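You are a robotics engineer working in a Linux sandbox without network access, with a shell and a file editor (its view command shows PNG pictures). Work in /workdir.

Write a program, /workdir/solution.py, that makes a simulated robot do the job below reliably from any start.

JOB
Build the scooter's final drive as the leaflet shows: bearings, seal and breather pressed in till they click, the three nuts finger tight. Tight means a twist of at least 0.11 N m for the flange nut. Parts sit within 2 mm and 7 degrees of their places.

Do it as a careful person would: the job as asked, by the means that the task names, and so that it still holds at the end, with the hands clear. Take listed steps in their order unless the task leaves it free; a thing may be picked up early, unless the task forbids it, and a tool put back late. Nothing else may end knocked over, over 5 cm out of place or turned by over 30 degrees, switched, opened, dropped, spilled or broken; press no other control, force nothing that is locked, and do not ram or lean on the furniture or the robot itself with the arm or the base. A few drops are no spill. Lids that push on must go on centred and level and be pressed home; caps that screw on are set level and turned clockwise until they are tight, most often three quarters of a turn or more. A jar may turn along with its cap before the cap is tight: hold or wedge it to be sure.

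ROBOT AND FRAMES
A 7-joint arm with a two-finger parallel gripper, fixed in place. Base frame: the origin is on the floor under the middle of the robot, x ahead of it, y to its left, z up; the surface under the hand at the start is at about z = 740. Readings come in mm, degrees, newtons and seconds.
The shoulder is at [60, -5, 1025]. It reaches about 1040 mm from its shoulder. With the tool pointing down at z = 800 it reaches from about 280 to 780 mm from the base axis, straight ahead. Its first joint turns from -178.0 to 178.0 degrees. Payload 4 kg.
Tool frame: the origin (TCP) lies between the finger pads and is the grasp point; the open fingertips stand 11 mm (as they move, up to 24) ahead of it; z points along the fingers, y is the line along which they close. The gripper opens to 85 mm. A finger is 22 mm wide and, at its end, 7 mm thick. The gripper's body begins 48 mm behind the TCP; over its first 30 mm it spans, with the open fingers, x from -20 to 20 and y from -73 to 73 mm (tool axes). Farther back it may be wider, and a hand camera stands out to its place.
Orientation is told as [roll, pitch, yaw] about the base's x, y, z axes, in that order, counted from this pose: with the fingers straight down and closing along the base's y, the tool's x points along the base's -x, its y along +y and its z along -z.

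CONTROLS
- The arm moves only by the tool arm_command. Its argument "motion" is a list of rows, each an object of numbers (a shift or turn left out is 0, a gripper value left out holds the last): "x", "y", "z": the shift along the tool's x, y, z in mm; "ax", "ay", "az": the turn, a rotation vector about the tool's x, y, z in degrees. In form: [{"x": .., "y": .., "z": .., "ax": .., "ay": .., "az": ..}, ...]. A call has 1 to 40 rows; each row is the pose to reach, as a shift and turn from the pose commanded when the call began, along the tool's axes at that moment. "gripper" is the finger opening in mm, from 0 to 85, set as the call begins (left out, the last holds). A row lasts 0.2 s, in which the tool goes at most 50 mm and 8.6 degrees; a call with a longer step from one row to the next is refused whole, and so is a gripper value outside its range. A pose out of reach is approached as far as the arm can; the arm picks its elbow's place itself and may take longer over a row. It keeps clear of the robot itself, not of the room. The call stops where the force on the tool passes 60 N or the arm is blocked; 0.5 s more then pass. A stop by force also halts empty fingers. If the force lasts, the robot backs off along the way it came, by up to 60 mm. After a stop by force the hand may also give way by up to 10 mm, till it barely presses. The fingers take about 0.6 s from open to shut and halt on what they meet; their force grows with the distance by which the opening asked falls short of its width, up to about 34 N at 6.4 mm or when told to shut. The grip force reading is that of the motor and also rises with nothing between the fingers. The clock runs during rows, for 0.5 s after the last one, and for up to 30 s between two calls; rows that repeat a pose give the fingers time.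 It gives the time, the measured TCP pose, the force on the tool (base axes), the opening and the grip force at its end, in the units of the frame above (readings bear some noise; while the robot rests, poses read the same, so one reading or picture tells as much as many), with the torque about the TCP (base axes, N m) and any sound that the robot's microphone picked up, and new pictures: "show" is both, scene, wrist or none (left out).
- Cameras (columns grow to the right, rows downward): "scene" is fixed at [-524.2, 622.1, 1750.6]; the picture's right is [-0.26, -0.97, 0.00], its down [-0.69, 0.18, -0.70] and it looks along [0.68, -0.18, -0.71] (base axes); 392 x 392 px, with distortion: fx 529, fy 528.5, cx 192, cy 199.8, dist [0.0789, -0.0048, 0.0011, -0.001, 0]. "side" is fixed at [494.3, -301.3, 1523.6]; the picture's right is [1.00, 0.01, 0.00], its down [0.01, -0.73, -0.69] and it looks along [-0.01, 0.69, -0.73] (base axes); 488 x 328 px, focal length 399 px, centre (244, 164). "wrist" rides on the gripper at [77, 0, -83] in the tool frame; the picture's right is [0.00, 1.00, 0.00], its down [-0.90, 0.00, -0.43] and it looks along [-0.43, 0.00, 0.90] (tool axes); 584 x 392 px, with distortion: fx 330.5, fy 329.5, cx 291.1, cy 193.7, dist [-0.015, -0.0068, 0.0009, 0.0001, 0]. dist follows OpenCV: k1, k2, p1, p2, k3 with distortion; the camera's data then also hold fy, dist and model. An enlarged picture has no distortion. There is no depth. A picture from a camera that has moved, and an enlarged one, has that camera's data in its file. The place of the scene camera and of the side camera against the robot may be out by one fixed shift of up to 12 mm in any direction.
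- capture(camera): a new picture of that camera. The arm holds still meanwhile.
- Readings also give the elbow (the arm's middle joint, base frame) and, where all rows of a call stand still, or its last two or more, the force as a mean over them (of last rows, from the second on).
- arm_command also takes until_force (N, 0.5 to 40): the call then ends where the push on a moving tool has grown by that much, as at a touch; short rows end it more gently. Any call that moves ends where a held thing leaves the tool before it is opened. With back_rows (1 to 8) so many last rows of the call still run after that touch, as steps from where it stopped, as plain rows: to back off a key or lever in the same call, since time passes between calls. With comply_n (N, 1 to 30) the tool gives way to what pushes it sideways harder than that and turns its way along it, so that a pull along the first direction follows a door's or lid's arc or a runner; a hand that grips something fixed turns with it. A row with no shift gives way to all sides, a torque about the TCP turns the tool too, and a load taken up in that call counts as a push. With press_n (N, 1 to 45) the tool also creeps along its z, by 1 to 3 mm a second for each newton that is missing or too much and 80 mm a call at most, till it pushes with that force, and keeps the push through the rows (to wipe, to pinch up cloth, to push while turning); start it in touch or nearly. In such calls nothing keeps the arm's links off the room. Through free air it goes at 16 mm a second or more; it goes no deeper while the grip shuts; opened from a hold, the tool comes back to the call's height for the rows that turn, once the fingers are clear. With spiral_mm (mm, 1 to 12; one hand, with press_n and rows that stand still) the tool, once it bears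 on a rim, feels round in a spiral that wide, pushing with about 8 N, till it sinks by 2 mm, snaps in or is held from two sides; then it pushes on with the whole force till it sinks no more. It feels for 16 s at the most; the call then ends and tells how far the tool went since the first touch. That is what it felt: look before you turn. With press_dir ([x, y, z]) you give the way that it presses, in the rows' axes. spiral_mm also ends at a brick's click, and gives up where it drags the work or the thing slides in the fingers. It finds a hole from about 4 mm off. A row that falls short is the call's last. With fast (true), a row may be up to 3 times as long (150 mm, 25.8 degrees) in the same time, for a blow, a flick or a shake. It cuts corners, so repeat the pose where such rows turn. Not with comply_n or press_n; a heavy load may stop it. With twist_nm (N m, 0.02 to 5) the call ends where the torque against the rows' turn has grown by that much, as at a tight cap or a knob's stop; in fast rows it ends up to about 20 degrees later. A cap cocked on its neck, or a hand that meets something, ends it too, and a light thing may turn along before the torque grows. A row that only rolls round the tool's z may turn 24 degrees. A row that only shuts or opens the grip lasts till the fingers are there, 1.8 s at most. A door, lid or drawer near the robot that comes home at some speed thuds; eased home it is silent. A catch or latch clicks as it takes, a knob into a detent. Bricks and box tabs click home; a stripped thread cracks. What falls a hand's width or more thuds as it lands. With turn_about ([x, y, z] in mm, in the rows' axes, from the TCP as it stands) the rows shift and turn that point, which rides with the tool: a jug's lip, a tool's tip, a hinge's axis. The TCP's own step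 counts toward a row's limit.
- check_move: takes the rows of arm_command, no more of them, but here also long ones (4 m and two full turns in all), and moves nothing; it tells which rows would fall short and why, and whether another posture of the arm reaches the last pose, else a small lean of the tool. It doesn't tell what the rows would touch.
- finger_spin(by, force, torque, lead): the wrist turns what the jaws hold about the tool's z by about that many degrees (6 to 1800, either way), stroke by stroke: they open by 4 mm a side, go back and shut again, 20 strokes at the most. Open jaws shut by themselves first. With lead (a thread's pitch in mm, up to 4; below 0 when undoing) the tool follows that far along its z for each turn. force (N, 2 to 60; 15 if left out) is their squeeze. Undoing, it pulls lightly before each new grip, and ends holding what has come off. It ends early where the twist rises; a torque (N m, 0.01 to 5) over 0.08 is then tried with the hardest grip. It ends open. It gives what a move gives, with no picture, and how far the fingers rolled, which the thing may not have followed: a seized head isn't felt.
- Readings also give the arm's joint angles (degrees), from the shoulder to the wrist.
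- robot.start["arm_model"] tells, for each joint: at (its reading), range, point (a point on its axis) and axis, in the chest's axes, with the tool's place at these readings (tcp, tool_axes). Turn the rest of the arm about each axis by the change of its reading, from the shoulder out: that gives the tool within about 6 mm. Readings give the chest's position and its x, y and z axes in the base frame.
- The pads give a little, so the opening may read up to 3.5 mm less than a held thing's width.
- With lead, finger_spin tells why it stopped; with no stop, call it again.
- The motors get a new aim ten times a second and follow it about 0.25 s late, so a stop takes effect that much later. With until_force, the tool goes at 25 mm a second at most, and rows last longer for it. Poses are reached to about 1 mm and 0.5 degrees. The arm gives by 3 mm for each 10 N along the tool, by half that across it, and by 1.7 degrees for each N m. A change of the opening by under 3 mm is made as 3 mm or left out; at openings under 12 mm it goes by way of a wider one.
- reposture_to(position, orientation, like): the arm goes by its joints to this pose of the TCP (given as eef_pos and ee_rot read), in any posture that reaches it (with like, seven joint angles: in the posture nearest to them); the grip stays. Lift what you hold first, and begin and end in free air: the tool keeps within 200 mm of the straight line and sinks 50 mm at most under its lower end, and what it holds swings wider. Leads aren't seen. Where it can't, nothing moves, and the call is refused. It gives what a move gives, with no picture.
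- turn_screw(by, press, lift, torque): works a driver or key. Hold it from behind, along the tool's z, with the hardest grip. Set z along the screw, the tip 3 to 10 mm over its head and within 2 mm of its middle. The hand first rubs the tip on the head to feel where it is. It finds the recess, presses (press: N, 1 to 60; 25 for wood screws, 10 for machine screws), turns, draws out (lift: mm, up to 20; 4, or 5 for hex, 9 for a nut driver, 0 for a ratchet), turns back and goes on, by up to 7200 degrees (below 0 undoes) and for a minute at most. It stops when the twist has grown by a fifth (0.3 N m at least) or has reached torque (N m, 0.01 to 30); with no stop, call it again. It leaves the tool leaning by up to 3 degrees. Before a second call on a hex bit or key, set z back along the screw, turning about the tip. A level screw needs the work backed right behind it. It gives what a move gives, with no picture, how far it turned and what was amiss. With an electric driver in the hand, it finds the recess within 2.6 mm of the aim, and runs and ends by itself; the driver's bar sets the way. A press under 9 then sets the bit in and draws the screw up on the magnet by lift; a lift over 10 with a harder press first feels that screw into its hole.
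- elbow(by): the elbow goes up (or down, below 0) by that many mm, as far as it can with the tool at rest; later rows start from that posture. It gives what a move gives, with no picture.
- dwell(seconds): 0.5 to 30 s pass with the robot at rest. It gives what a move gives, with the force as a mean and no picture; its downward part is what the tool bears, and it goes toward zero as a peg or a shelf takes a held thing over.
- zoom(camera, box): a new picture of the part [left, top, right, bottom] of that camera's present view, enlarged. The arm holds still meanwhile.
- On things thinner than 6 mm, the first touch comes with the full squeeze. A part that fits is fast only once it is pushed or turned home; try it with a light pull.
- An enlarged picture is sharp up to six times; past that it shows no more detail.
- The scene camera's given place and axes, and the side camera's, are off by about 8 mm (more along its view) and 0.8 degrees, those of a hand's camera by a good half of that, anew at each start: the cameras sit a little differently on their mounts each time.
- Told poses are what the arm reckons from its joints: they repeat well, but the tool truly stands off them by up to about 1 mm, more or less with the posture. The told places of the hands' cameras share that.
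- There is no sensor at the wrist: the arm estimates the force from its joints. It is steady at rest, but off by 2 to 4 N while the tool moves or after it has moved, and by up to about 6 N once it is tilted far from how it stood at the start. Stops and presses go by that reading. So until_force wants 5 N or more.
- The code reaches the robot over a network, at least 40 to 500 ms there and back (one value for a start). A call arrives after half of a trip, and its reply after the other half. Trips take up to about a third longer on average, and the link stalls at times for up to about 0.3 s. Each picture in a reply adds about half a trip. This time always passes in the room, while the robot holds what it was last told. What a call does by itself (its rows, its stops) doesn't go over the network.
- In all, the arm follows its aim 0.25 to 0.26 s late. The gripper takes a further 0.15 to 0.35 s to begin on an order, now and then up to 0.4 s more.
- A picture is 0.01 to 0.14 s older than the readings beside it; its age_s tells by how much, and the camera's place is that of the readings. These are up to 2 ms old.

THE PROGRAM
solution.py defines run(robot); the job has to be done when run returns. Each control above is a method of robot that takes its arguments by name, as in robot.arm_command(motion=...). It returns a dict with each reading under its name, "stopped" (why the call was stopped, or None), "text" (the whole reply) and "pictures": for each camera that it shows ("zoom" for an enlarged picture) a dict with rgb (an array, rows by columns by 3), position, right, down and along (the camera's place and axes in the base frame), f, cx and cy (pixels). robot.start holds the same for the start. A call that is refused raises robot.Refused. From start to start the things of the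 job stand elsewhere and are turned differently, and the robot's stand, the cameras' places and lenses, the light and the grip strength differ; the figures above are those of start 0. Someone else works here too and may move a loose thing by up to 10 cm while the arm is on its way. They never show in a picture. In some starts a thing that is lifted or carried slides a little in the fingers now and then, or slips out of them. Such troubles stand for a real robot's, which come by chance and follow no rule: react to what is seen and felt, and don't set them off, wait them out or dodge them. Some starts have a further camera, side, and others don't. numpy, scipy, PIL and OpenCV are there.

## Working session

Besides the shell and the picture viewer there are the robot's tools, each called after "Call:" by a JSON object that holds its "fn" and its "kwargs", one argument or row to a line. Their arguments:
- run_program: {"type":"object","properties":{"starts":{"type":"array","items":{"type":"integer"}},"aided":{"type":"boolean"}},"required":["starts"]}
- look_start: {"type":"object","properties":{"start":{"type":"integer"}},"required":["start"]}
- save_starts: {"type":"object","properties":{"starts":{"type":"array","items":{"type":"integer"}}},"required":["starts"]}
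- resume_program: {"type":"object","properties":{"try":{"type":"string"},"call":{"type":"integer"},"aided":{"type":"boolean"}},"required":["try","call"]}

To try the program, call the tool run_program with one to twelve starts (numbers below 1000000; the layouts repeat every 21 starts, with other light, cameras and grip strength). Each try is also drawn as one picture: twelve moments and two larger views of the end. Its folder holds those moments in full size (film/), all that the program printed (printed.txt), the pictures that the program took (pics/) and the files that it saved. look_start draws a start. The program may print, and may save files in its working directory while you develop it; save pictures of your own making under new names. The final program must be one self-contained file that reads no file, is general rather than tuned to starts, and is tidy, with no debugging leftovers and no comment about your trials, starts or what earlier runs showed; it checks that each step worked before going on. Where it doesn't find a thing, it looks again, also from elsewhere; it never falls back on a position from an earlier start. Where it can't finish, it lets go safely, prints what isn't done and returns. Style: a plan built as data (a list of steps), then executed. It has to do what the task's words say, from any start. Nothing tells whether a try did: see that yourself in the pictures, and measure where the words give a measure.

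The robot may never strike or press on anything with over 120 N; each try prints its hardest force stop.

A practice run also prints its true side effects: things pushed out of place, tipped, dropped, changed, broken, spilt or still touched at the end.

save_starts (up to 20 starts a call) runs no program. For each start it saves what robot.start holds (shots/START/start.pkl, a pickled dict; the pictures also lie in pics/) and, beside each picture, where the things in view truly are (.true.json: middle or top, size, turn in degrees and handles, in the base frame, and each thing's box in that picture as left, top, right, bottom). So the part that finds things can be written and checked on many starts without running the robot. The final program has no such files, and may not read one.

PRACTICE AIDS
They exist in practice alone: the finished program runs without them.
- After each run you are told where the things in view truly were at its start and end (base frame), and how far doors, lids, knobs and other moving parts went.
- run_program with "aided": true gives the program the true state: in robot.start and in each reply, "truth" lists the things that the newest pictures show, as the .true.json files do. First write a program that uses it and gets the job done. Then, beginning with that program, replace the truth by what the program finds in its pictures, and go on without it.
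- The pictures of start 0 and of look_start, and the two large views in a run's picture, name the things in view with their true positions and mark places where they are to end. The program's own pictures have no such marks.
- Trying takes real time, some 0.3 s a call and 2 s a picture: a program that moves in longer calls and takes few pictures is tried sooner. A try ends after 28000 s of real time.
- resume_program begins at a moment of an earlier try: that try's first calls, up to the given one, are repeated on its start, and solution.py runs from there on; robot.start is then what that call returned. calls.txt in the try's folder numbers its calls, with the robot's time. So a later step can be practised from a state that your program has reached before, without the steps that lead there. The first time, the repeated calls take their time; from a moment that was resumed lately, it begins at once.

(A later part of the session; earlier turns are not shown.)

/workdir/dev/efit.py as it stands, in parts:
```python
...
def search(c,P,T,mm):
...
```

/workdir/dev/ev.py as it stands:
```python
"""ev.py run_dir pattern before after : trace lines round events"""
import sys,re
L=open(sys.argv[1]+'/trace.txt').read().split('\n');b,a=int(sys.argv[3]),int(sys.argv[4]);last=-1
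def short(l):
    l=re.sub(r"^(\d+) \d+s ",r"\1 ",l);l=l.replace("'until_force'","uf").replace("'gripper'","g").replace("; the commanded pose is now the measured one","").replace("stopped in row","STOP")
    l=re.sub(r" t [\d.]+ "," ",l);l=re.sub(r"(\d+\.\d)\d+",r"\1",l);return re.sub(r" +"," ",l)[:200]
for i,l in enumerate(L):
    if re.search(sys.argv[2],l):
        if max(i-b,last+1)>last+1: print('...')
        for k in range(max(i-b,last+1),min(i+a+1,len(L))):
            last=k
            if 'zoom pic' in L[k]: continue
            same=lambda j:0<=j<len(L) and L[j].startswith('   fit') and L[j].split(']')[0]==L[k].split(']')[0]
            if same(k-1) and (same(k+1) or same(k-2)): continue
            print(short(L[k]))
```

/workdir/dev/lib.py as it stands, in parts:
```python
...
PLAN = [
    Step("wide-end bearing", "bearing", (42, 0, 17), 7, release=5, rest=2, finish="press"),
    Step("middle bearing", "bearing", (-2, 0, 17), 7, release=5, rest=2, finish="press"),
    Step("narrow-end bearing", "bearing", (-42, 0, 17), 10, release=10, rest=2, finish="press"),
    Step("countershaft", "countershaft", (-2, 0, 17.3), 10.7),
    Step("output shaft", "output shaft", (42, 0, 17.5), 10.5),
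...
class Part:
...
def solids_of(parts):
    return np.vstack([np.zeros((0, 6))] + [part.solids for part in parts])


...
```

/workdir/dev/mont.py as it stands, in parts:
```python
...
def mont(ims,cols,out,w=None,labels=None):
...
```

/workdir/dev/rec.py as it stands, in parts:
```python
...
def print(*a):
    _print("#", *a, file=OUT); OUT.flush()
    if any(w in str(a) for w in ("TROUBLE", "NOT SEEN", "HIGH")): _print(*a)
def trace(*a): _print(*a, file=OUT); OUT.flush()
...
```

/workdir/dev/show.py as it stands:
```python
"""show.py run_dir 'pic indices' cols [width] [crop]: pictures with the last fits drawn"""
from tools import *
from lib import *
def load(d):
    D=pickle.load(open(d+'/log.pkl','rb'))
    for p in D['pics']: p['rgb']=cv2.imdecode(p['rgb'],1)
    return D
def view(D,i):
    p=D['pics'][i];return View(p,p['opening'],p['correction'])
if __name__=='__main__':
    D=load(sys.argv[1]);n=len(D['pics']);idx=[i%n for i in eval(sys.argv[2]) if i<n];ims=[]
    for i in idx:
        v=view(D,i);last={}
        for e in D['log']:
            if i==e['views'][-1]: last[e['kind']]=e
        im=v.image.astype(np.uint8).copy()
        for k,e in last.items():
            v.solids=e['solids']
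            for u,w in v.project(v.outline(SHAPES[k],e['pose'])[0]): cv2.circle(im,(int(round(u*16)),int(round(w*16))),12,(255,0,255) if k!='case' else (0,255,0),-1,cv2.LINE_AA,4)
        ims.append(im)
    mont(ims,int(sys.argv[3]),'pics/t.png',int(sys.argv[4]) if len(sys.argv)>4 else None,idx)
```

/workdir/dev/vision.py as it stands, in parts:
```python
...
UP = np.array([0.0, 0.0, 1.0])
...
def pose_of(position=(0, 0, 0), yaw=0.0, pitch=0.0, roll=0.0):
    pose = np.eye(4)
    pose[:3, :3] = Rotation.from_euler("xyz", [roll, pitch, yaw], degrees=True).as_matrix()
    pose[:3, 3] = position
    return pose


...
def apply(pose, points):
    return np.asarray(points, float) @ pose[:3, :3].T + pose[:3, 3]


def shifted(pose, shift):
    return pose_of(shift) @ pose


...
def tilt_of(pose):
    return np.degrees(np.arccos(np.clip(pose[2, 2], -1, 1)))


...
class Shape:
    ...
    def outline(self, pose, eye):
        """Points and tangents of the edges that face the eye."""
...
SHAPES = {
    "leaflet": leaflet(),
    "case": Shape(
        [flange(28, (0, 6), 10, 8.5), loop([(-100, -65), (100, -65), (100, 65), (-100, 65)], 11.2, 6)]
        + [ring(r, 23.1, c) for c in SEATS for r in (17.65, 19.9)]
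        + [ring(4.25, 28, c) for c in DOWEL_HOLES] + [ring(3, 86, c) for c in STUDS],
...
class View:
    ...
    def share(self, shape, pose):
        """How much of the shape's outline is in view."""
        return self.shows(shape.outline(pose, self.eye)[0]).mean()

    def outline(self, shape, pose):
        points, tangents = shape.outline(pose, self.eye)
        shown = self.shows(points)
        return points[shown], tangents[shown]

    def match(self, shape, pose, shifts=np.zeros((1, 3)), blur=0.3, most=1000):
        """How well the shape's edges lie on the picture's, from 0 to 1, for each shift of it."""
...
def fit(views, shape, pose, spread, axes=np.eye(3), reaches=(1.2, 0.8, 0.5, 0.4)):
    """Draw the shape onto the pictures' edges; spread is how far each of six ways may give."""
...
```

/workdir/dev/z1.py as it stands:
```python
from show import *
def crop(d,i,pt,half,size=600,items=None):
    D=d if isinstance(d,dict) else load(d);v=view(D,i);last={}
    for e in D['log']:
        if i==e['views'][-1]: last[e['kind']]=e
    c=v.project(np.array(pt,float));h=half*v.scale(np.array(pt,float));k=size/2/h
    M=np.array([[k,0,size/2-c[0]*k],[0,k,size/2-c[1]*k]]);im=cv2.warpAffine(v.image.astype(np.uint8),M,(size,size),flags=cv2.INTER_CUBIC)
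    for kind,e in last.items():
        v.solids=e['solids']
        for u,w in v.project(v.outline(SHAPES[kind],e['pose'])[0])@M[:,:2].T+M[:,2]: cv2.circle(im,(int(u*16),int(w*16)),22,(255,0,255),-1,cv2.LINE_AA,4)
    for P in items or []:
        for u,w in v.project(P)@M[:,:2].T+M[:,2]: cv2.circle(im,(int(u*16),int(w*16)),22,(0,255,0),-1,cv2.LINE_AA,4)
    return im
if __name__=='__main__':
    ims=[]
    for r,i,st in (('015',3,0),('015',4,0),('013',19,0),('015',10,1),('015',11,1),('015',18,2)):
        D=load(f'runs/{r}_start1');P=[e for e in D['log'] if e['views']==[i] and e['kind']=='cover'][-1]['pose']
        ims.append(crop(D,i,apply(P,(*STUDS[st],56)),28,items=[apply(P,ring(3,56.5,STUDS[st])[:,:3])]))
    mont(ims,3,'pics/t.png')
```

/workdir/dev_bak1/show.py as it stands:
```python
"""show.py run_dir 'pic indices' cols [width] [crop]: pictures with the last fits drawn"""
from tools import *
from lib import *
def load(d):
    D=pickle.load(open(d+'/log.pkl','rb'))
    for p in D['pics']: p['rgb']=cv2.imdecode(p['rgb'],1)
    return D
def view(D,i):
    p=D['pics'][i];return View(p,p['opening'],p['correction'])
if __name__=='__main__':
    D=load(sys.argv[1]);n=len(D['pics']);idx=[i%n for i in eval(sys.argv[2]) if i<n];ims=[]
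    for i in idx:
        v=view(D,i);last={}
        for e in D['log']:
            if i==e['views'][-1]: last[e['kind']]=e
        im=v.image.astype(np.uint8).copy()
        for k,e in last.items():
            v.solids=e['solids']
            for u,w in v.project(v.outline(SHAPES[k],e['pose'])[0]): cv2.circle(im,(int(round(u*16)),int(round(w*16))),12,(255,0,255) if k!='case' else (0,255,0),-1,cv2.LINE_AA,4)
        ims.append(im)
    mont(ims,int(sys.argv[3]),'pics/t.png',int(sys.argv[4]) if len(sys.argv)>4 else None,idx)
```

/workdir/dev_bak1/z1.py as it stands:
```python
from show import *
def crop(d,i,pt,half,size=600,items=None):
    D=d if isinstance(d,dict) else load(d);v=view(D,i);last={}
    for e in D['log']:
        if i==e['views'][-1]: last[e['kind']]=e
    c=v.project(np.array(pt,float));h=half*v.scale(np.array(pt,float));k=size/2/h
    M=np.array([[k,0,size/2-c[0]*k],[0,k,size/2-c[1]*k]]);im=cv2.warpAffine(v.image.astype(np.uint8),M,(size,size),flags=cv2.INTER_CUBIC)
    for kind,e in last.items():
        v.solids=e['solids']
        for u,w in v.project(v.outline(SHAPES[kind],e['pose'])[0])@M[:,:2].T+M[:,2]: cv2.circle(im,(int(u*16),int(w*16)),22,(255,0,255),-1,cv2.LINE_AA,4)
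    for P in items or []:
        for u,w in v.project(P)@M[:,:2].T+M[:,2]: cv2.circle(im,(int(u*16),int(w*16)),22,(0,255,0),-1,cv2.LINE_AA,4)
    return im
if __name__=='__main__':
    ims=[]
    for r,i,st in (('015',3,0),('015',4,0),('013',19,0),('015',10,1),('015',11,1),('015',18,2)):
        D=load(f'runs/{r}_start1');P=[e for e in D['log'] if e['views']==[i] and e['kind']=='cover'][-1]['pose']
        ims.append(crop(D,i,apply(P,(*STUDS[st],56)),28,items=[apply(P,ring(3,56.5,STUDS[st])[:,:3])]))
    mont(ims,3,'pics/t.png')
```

```bash
cd /workdir; for s in 21 24 27 29 30 32; do awk '{t=$2; sub("s","",t); if (t+0>0 && $2 ~ /s$/) { if (t-p>60) printf "gap %d at %s; ", t-p, $1; p=t } } END {print " end", p}' runs/017_start$s/trace.txt; done
cat > dev/t17.py <<'EOF'
"""offline test of gauge"""
from z1 import *
import re,os
def gauges(d):
    D=load(d);k=None;pic=None;out=[];pressed=False
    for l in open(d+'/trace.txt'):
        m=re.match(r'=== step (\d+)',l)
        if m:k=int(m[1]);pressed=False
        m=re.search(r'zoom pic (\d+)',l)
        if m:pic=int(m[1])
        if l.startswith('# clicked'):pressed=True
        m=re.match(r'#   sits (\S+)',l)
        if m:
            st=D['states'][k];built={n:Part(*p) for n,p in st['built'].items()}
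            E=[e for e in D['log'] if e['views']==[pic]];c=[e for e in E if e['kind']==('cover' if 'cover' in built else 'case')][0]['pose']
            if 'cover' in built:c=c@inv(built['cover'].pose)
            out.append(dict(k=k,pic=pic,case=c,built=built,old=float(m[1]),pressed=pressed,pose=E[-1]['pose']))
    return D,out
def measure(views,shape,home,top):
    shifts=np.outer(np.arange(-2,top,0.4),UP)
    turns=np.arange(12)*shape.period/12 if 0<shape.period<360 else [0]
    scores=np.array([sum(v.match(shape,home@pose_of(yaw=t),shifts,0.4) for v in views) for t in turns])
    t,s=np.unravel_index(scores.argmax(),scores.shape)
    return fit(views,shape,shifted(home@pose_of(yaw=turns[t]),shifts[s]),SP)
if __name__=='__main__':
  data=[(d,*gauges(d)) for d in sorted(glob.glob('runs/017_start*')) if os.path.exists(d+'/log.pkl')]
  for SP in eval(sys.argv[1]):
    S={};print(SP)
    for d,D,G in data:
        for g in G:
            step=PLAN[g['k']];sh=SHAPES[step.kind];v=view(D,g['pic'])
            v.solids=solids_of(Part(p.kind,g['case']@p.pose) for p in g['built'].values())
            home=g['case']@pose_of(step.place,0 if sh.period==360 else 7)
            P=measure([v],sh,home,step.rest+6);L=inv(home)@P
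            S.setdefault(step.kind+'*'*g['pressed'],[]).append((L[2,3],norm(L[:2,3]),tilt_of(P),v.match(sh,P)[0],v.share(sh,P),int(d[-2:]),g['pic']))
    for k,x in S.items():
        x=np.array(x);print('%-13s'%k,'z',np.percentile(x[:,0],[0,20,50,80,100]).round(1),'xy %.1f tilt %.1f'%tuple(x[:,1:3].max(0)),'q',np.sort(x[:,3])[[0,1,2,len(x)//2]].round(2),'share %.2f'%x[:,4].min(),'worst',x[x[:,3].argmin(),5:].astype(int))
EOF
python3 dev/t17.py "[(0.03,0.03,5,.5,.5,5),(.3,.3,5,1,1,5),(.7,.7,5,1,1,5)]"
```

```text
gap 81 at 31; gap 1398 at 65;  end 3515
gap 1472 at 31;  end 3178
gap 91 at 31; gap 172 at 46; gap 230 at 48; gap 502 at 49; gap 490 at 50;  end 3192
gap 99 at 31; gap 441 at 41; gap 967 at 43;  end 3348
gap 93 at 31; gap 438 at 67; gap 962 at 68;  end 3526
gap 1468 at 31;  end 3249
(0.03, 0.03, 5, 0.5, 0.5, 5)
bearing       z [0.4 0.8 1.2 1.4 1.5] xy 0.0 tilt 0.3 q [0.77 0.84 0.86 0.93] share 1.00 worst [29 38]
bearing*      z [-0.4 -0.3 -0.2 -0.1 -0. ] xy 0.0 tilt 0.2 q [0.75 0.86 0.87 0.92] share 1.00 worst [29 39]
countershaft  z [-0.4 -0.3 -0.2  0.5  0.6] xy 0.0 tilt 0.4 q [0.48 0.61 0.63 0.64] share 1.00 worst [24 47]
output shaft  z [-1.3 -0.3 -0.2  0.1  0.2] xy 0.0 tilt 0.3 q [0.02 0.53 0.58 0.66] share 0.94 worst [29 52]
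large gear    z [-2.  -0.4  0.1  0.6  1.6] xy 0.0 tilt 0.6 q [0.38 0.5  0.61 0.67] share 0.66 worst [29 58]
collar        z [-3.4 -2.  -0.7 -0.1  1.7] xy 0.0 tilt 0.1 q [0.88 0.89 0.92 0.93] share 0.46 worst [27 61]
input shaft   z [0.  0.2 0.4 0.5 0.8] xy 0.0 tilt 0.4 q [0.68 0.73 0.77 0.79] share 1.00 worst [24 71]
small gear    z [-0.6 -0.2  0.4  0.8  1. ] xy 0.0 tilt 0.6 q [0.66 0.68 0.74 0.78] share 0.66 worst [30 78]
washer        z [-0.7 -0.5 -0.1  0.5  2.5] xy 0.0 tilt 0.1 q [0.65 0.68 0.69 0.8 ] share 0.84 worst [24 83]
dowel         z [-2.8 -1.3 -0.5 -0.1  0.7] xy 0.0 tilt 0.3 q [0.2  0.23 0.26 0.51] share 0.80 worst [ 32 105]
gasket        z [-1.4 -0.7 -0.2  0.2  3. ] xy 0.0 tilt 0.3 q [0.39 0.54 0.62 0.73] share 0.66 worst [ 28 109]
cover         z [-0.7 -0.5  0.   0.4  5.9] xy 0.0 tilt 1.0 q [0.18 0.56 0.6  0.66] share 0.70 worst [ 28 115]
nut           z [-0.6  6.2  6.7  7.2  8.1] xy 0.0 tilt 0.2 q [0.24 0.82 0.85 0.89] share 1.00 worst [ 26 123]
seal          z [-1.3  1.2  1.4  1.8  1.9] xy 0.0 tilt 0.1 q [0.32 0.78 0.81 0.82] share 0.55 worst [ 24 134]
seal*         z [0.1 0.1 0.2 0.4 0.5] xy 0.0 tilt 0.1 q [0.8  0.8  0.81 0.83] share 0.56 worst [ 24 135]
breather      z [-0.4 -0.2 -0.1 -0.   0.1] xy 0.0 tilt 0.2 q [0.89 0.89 0.9  0.9 ] share 1.00 worst [ 30 148]
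breather*     z [-0.3 -0.2 -0.1 -0.   0. ] xy 0.0 tilt 0.2 q [0.9 0.9 0.9 0.9] share 1.00 worst [ 21 139]
(0.3, 0.3, 5, 1, 1, 5)
bearing       z [0.5 0.9 1.1 1.3 1.4] xy 0.3 tilt 0.4 q [0.77 0.84 0.88 0.93] share 1.00 worst [29 38]
bearing*      z [-0.4 -0.3 -0.2 -0.1  0. ] xy 0.1 tilt 0.2 q [0.75 0.86 0.87 0.92] share 1.00 worst [29 39]
countershaft  z [-0.3 -0.2 -0.1  0.5  0.6] xy 0.1 tilt 0.3 q [0.49 0.62 0.63 0.64] share 1.00 worst [24 47]
output shaft  z [-1.1 -0.1  0.   0.3  0.7] xy 0.3 tilt 0.3 q [0.02 0.53 0.59 0.67] share 0.94 worst [29 52]
large gear    z [-2.   0.   0.4  0.8  1.2] xy 0.6 tilt 0.5 q [0.59 0.68 0.68 0.74] share 0.66 worst [24 59]
collar        z [-3.5 -1.9 -0.2  0.1  1.6] xy 0.3 tilt 0.4 q [0.87 0.92 0.93 0.95] share 0.46 worst [26 61]
input shaft   z [0.3 0.4 0.5 0.6 1. ] xy 0.1 tilt 0.3 q [0.68 0.73 0.78 0.79] share 0.99 worst [24 71]
small gear    z [-0.1 -0.   0.4  0.7  0.9] xy 0.5 tilt 0.6 q [0.74 0.78 0.78 0.82] share 0.66 worst [24 77]
washer        z [-0.7 -0.6 -0.2  0.5  2.5] xy 0.1 tilt 0.2 q [0.65 0.69 0.71 0.78] share 0.84 worst [24 83]
dowel         z [-2.8 -1.  -0.4 -0.1  0.4] xy 0.2 tilt 0.5 q [0.2  0.22 0.23 0.52] share 0.80 worst [ 32 105]
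gasket        z [-1.2 -0.2  0.2  0.4  2.1] xy 0.4 tilt 0.8 q [0.39 0.64 0.68 0.73] share 0.66 worst [ 28 109]
cover         z [-0.6 -0.4 -0.1  0.2  6. ] xy 0.3 tilt 0.8 q [0.18 0.56 0.6  0.67] share 0.70 worst [ 28 115]
nut           z [-0.4  6.3  6.8  7.3  8. ] xy 0.2 tilt 0.4 q [0.22 0.84 0.85 0.9 ] share 1.00 worst [ 26 123]
seal          z [-1.3  1.3  1.5  1.8  1.9] xy 0.2 tilt 0.2 q [0.33 0.81 0.82 0.82] share 0.54 worst [ 24 134]
seal*         z [0.1 0.1 0.2 0.4 0.4] xy 0.1 tilt 0.1 q [0.79 0.81 0.82 0.83] share 0.57 worst [ 24 135]
breather      z [-0.4 -0.3 -0.1 -0.1 -0. ] xy 0.2 tilt 0.2 q [0.89 0.9  0.9  0.91] share 1.00 worst [ 30 148]
breather*     z [-0.4 -0.3 -0.1 -0.1 -0. ] xy 0.2 tilt 0.2 q [0.9  0.9  0.9  0.91] share 1.00 worst [ 21 139]
(0.7, 0.7, 5, 1, 1, 5)
bearing       z [0.6 0.9 1.1 1.3 1.5] xy 0.4 tilt 0.3 q [0.77 0.84 0.88 0.93] share 1.00 worst [29 38]
bearing*      z [-0.5 -0.2 -0.1  0.1  0.2] xy 0.2 tilt 0.2 q [0.75 0.86 0.87 0.92] share 1.00 worst [29 39]
countershaft  z [-0.1  0.   0.1  0.4  0.5] xy 0.3 tilt 0.2 q [0.49 0.62 0.63 0.65] share 1.00 worst [24 47]
output shaft  z [-1.2  0.1  0.3  0.3  0.5] xy 0.4 tilt 0.2 q [0.04 0.53 0.59 0.67] share 0.94 worst [29 52]
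large gear    z [-2.   0.5  0.8  0.9  1. ] xy 0.8 tilt 0.2 q [0.59 0.69 0.69 0.74] share 0.66 worst [24 59]
collar        z [-3.5 -1.5 -0.3  0.1  1. ] xy 0.5 tilt 0.2 q [0.88 0.93 0.93 0.95] share 0.47 worst [26 61]
input shaft   z [0.4 0.6 0.6 0.7 1.1] xy 0.2 tilt 0.2 q [0.68 0.73 0.77 0.79] share 0.99 worst [24 71]
small gear    z [0.1 0.4 0.5 0.5 0.9] xy 0.8 tilt 0.2 q [0.74 0.78 0.79 0.82] share 0.66 worst [24 77]
washer        z [-1.  -0.6 -0.1  0.4  2.9] xy 0.5 tilt 0.2 q [0.65 0.72 0.78 0.83] share 0.82 worst [24 83]
dowel         z [-2.7 -1.2 -0.4 -0.1  0.3] xy 0.5 tilt 0.2 q [0.2  0.24 0.24 0.52] share 0.80 worst [ 32 105]
gasket        z [-1.1  0.   0.3  0.4  0.6] xy 1.2 tilt 0.4 q [0.39 0.7  0.72 0.73] share 0.66 worst [ 28 109]
cover         z [-0.4 -0.3 -0.1 -0.   6.4] xy 1.0 tilt 0.8 q [0.2  0.56 0.6  0.67] share 0.70 worst [ 28 115]
nut           z [-1.6  6.4  6.9  7.3  7.8] xy 0.4 tilt 0.2 q [0.34 0.84 0.85 0.9 ] share 1.00 worst [ 26 123]
seal          z [-1.4  1.3  1.5  1.7  1.8] xy 0.3 tilt 0.1 q [0.32 0.8  0.82 0.84] share 0.53 worst [ 24 134]
seal*         z [0.1 0.2 0.3 0.4 0.4] xy 0.1 tilt 0.1 q [0.8  0.81 0.82 0.83] share 0.57 worst [ 24 135]
breather      z [-0.6 -0.5 -0.3 -0.2 -0.2] xy 0.2 tilt 0.1 q [0.89 0.89 0.9  0.91] share 1.00 worst [ 30 148]
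breather*     z [-0.5 -0.4 -0.3 -0.2 -0.2] xy 0.3 tilt 0.1 q [0.9  0.9  0.9  0.91] share 1.00 worst [ 21 139]
```

```bash
cd /workdir; cat > dev/t18.py <<'EOF'
from t17 import *
import t17
t17.SP=(.7,.7,5,1,1,5);ims=[];lab=[]
for d in sorted(glob.glob('runs/017_start*')):
    if not os.path.exists(d+'/log.pkl'): continue
    D,G=gauges(d)
    for g in G:
        step=PLAN[g['k']];sh=SHAPES[step.kind];v=view(D,g['pic'])
        v.solids=solids_of([Part('case',g['case'])]*(step.kind!='bearing')+[Part(p.kind,g['case']@p.pose) for p in g['built'].values()])
        home=g['case']@pose_of(step.place,0 if sh.period==360 else 7)
        P=measure([v],sh,home,step.rest+6);L=inv(home)@P;q=v.match(sh,P)[0]
        if (q<.65*sh.usual or abs(L[2,3])>1.7) and step.kind!='nut' and not(step.kind=='seal' and q>.6):
            print(d[-2:],step.name,g['pic'],L[:3,3].round(1),round(q,2),round(v.share(sh,P),2))
            D['log']=[];ims.append(crop(D,g['pic'],apply(home,sh.height*.7*UP),max(22,sh.radius+6),300,[v.outline(sh,P)[0]]));lab.append(len(lab))
mont(ims[:15],5,'pics/t.png',None,lab)
EOF
python3 dev/t18.py
```

```text
21 second dowel 91 [ 0.1  0.  -2.6] 0.28 0.7
24 washer 83 [-0.2 -0.1  2.9] 0.65 0.85
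24 second dowel 95 [-0.1  0.  -0.9] 0.23 0.73
24 seal 134 [ 0.1  0.  -1.4] 0.32 0.53
26 collar 61 [ 0.2  0.3 -2. ] 0.88 0.63
28 first dowel 96 [ 0.3  0.1 -1.3] 0.44 0.73
28 second dowel 103 [0.4 0.  0.3] 0.44 0.76
28 gasket 109 [ 0.1 -0.1 -1.3] 0.43 0.7
28 cover 115 [ 0.2 -0.1  5.7] 0.18 0.86
29 output shaft 52 [-0.1 -0.2 -1.2] 0.04 0.94
29 large gear 58 [-0.8 -0.1 -2. ] 0.69 0.66
29 collar 64 [ 0.   0.3 -3.5] 0.97 0.47
32 second dowel 105 [ 0.1  0.  -2.7] 0.28 0.7
```

View /workdir/pics/t.png

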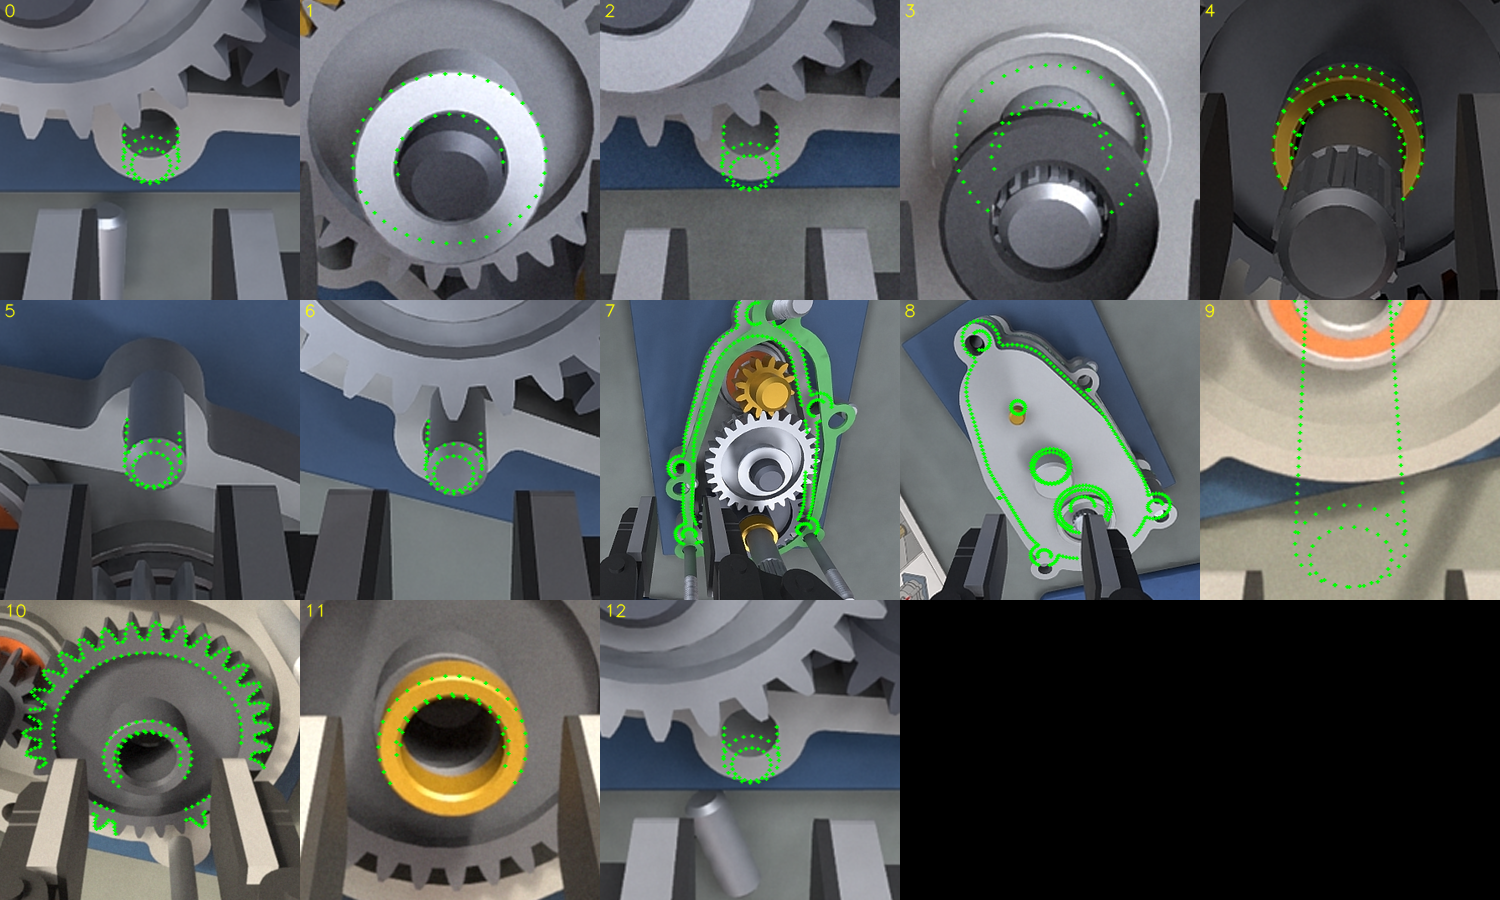

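```bash
cd /workdir; python3 dev/ev.py runs/017_start24 "washer height|seal height" 9 8; echo; python3 dev/ev.py runs/017_start28 "first dowel height" 9 7
```

```text
...
 fit case [82] [378.5 484.8 741.7] d [ 0.1 -0.0 -0. ] yaw -51.5 tilt 0.0 q 0.7
224 arm 3 {uf: 10} [378.6, 488.4, 824.6] [-0.1, 3.3, -96.8] F [2.1, 1.0, 4.7] w 27.2 9.4 
# washer height 3.5
225 arm 2 {} [378.4, 488.4, 825.0] [-0.2, 3.3, -96.8] F [2.0, 2.5, 2.1] w 27.2 9.1 
226 arm 3 {g: 34.0} [378.4, 488.4, 825.3] [0.3, 3.5, -96.7] F [0.9, 0.7, 2.3] w 33.6 0.1 
227 arm 4 {} [378.1, 488.7, 846.6] [0.3, 3.5, -96.7] F [0.1, 0.5, 0.1] w 33.6 0.0 
 fit case [83] [378.7 484.8 741.7] d [ 0.2 0.0 -0. ] yaw -51.6 tilt 0.0 q 0.7
 fit washer [83] [377.5 486.4 801.8] d [-0. 0. -0.7] yaw 68.3 tilt 0.0 q 0.6
# sits 2.4 tilt 0.0 match [0.6]
# SITS HIGH
...
 fit cover [133] [379. 484.7 771.2] d [-0.2 0.2 -0. ] yaw -51.5 tilt 0.0 q 0.6
369 arm 3 {uf: 10} [406.2, 453.3, 846.3] [0.4, 0.6, -97.3] F [0.7, -0.2, 8.5] w 28.0 8.8 
# seal height 8.2
370 arm 2 {} [405.8, 451.9, 846.0] [0.3, 0.4, -97.3] F [1.3, 1.5, 2.3] w 27.6 8.7 
371 arm 3 {g: 34.0} [405.8, 451.8, 846.0] [0.3, 0.4, -97.3] F [1.5, 0.9, 2.0] w 34.0 0.1 
372 arm 4 {} [406.0, 451.5, 867.4] [0.3, 0.4, -97.3] F [0.7, -0.1, -0.4] w 34.0 0.0 
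 fit cover [134] [378.7 484.4 771.2] d [-0.2 -0.3 -0. ] yaw -51.4 tilt 0.0 q 0.6
 fit seal [134] [404.9 451.6 824.9] d [ 0. -0. -0.3] yaw -6.8 tilt 0.0 q 0.3
# sits 11.7 tilt 0.0 match [0.3]
# NOT SEEN IN PLACE

...
 fit case [94] [622.8 -35.5 740.5] d [ 0.0 0.4 -0. ] yaw 104.5 tilt 0.0 q 0.7
258 arm 3 {uf: 10} [594.6, -66.8, 804.7] [-0.1, -3.2, -135.7] F [0.1, 1.1, 0.3] w 8.0 40.7 STOP 3: FORCE
# first dowel height 6.7
259 arm 2 {} [594.7, -66.6, 813.4] [-0.1, -3.2, -135.7] F [1.1, 0.6, -1.2] w 8.0 41.3 
260 arm 20 {} [592.1, -68.7, 813.7] [0.0, -3.2, 67.8] F [-0.9, 0.5, 1.4] w 8.0 40.9 
261 arm 4 {} [592.2, -69.7, 813.7] [-0.2, -3.3, 44.3] F [-0.9, 0.0, 0.4] w 8.0 40.6 
 fit dowel [95] [593.3 -68.4 773.7] d [-0.0 -0.0 -0. ] yaw -90.6 tilt 0.3 q 0.5
 fit case [95] [622.7 -35.4 740.5] d [-0.1 0.1 0. ] yaw 104.5 tilt 0.0 q 0.9
263 arm 3 {uf: 10} [589.9, -71.2, 804.2] [0.4, 0.5, 44.3] F [-2.0, 1.5, 7.8] w 8.0 41.2 
# first dowel height 0.5
264 arm 2 {} [590.0, -71.2, 804.2] [0.4, 0.5, 44.3] F [-0.3, 1.1, 2.5] w 8.0 41.1 
265 arm 3 {g: 14.0} [589.7, -71.2, 804.2] [0.4, 0.5, 44.3] F [0.4, 1.0, -0.2] w 14.3 0.0 
266 arm 4 {} [589.6, -71.2, 828.4] [0.3, 0.5, 44.3] F [0.9, 0.5, -0.5] w 14.3 0.0 
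 fit case [96] [622.7 -35.3 740.5] d [0.0 0.1 0. ] yaw 104.5 tilt 0.0 q 0.8
 fit dowel [96] [592.9 -67.8 756.8] d [-0. 0. -0.0] yaw -90.6 tilt 0.1 q 0.3
# sits -1.2 tilt 0.1 match [0.3]
```

```bash
cd /workdir; cat > dev/x1.py <<'EOF'
from t17 import *
ims=[]
for s,pics in ((28,(96,103)),(27,None),(30,None)):
    D,G=gauges(f'runs/017_start{s}')
    for g in G:
        if PLAN[g['k']].kind=='dowel':
            home=g['case']@pose_of(PLAN[g['k']].place)
            ims.append(crop(D,g['pic'],apply(home,16*UP),20,400));print(s,g['pic'],g['old'])
mont(ims,3,'pics/t.png')
EOF
python3 dev/x1.py
```

```text
28 96 -1.2
28 103 0.8
27 86 -1.0
27 92 -0.5
30 90 -0.2
30 96 -0.9
```

View /workdir/pics/t.png

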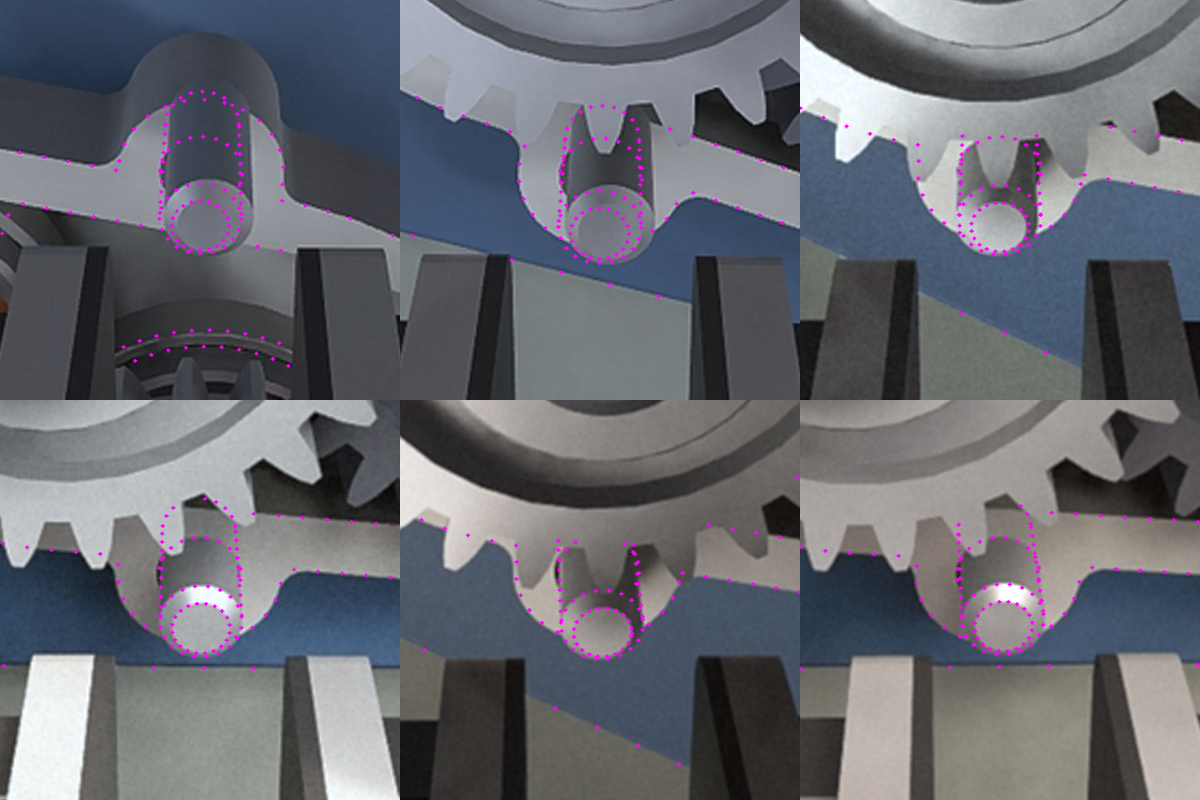

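```bash
cd /workdir; grep -h "^# clicked" runs/017_start*/trace.txt | sort | uniq -c; python3 dev/ev.py runs/016_start1 "fin " 8 8 | cut -c1-420; grep -n " fin " runs/016_start1/trace.txt | cut -c1-600; cat > dev/x1.py <<'EOF'
import re,glob,numpy as np
S={}
for d in sorted(glob.glob('runs/017_start*')):
    if d[-2:] in('28',):continue
    for l in open(d+'/trace.txt'):
        m=re.match(r'=== step (\d+) (.*) from',l)
        if m:k=m[2]
        m=re.match(r'   fit (case|cover) \[(\d+)\].* q (\S+)',l)
        if m and (m[1]=='case' or k not in('cover',)):S.setdefault(k,[]).append((float(m[3]),d[-2:],m[2]))
for k,x in S.items(): print(k,sorted(x)[:3],sorted(x)[len(x)//2][0])
EOF
python3 dev/x1.py
```

```text
     40 # clicked True
...
327 arm 8 {g: 11.0} [446.7, -362.0, 841.2] [-0.1, 0.0, 132.5] F [-4.6, 1.3, 2.1] w 13.9 10.9 
328 arm 3 {g: 23.0} [446.8, -362.0, 841.3] [0.0, 0.1, 132.2] F [0.0, -0.6, 1.6] w 23.5 0.1 
329 arm 2 {} [447.3, -362.6, 864.3] [0.0, 0.1, 132.7] F [0.4, -2.1, 0.8] w 23.5 0.2 
 fit nut [6] [ 447.2 -362.5 814.4] d [-0. -0. 0.3] yaw 12.4 tilt 0.1 q 0.9
# sits 1.6 tilt 0.1 match [0.9]
331 arm 16 {g: 23.0} [448.3, -363.0, 861.9] [0.0, 0.1, -107.7] F [0.2, -1.0, 0.0] w 23.5 0.1 
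332 arm 3 {uf: 7} [447.8, -362.5, 841.7] [-0.1, 0.1, -107.8] F [0.0, -1.4, -0.3] w 23.5 0.2 
333 fin 0 {'by': 300, 'force': 15, 'torque': 0.2, 'lead': 1.2} [446.8, -362.2, 840.8] [-0.1, -0.3, 86.1] F [-1.0, -1.0, 1.9] w 22.1 0.0 fingers rolled: 216.0|strokes: 3|stopped: the twist at the wrist
# the twist at the wrist rose to the torque asked for {'stopped': 'the twist at the wrist rose to the torque asked for', 'time_s': 615.6, 'eef_pos': [446.8, -362.2, 840.8], 'ee_rot': [-0.1, -0.3, 86.1
334 arm 2 {} [446.4, -362.6, 862.9] [-0.1, -0.2, 86.1] F [-0.6, -0.7, 1.0] w 22.1 0.2 
 fit nut [7] [ 447.2 -362.5 813. ] d [-0. -0. 0.5] yaw 26.8 tilt 0.0 q 0.7
# sits 0.2 tilt 0.0 match [0.7]
336 arm 2 {} [446.9, -362.5, 880.9] [-0.1, -0.2, 86.1] F [-0.1, -1.4, 0.5] w 22.1 0.0 

55:333 802s fin 0 {'by': 300, 'force': 15, 'torque': 0.2, 'lead': 1.25} t 615.6 [446.8, -362.2, 840.8] [-0.1, -0.3, 86.1] F [-1.0, -1.0, 1.9] w 22.1 0.0 fingers rolled: 216.0|strokes: 3|stopped: the twist at the wrist rose to the torque asked for
wide-end bearing [(0.75, '29', '22'), (0.77, '24', '25'), (0.77, '24', '26')] 0.85
middle bearing [(0.78, '24', '33'), (0.8, '24', '32'), (0.8, '24', '34')] 0.86
narrow-end bearing [(0.73, '29', '37'), (0.75, '24', '41'), (0.76, '24', '39')] 0.85
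countershaft [(0.74, '24', '45'), (0.76, '24', '47'), (0.78, '27', '41')] 0.84
output shaft [(0.76, '24', '52'), (0.76, '24', '53'), (0.77, '24', '51')] 0.83
large gear [(0.75, '24', '59'), (0.78, '24', '57'), (0.79, '24', '58')] 0.83
collar [(0.75, '24', '65'), (0.78, '24', '63'), (0.78, '24', '64')] 0.84
input shaft [(0.75, '24', '69'), (0.76, '24', '71'), (0.76, '29', '68')] 0.85
small gear [(0.72, '24', '77'), (0.75, '24', '76'), (0.76, '24', '75')] 0.82
washer [(0.72, '24', '83'), (0.76, '27', '79'), (0.76, '31', '91')] 0.82
first dowel [(0.62, '30', '90'), (0.63, '27', '86'), (0.65, '27', '84')] 0.75
second dowel [(0.65, '30', '95'), (0.65, '32', '104'), (0.66, '27', '91')] 0.73
gasket [(0.59, '29', '100'), (0.65, '32', '111'), (0.68, '30', '102')] 0.76
cover [(0.59, '24', '110'), (0.6, '29', '107'), (0.65, '29', '108')] 0.74
first nut [(0.39, '24', '115'), (0.48, '24', '116'), (0.58, '24', '114')] 0.71
second nut [(0.58, '30', '119'), (0.61, '30', '118'), (0.64, '24', '120')] 0.78
third nut [(0.62, '32', '135'), (0.64, '32', '133'), (0.64, '32', '134')] 0.76
seal [(0.6, '24', '134'), (0.63, '24', '135'), (0.66, '21', '129')] 0.73
breather [(0.41, '24', '140'), (0.43, '24', '141'), (0.45, '24', '142')] 0.59
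```

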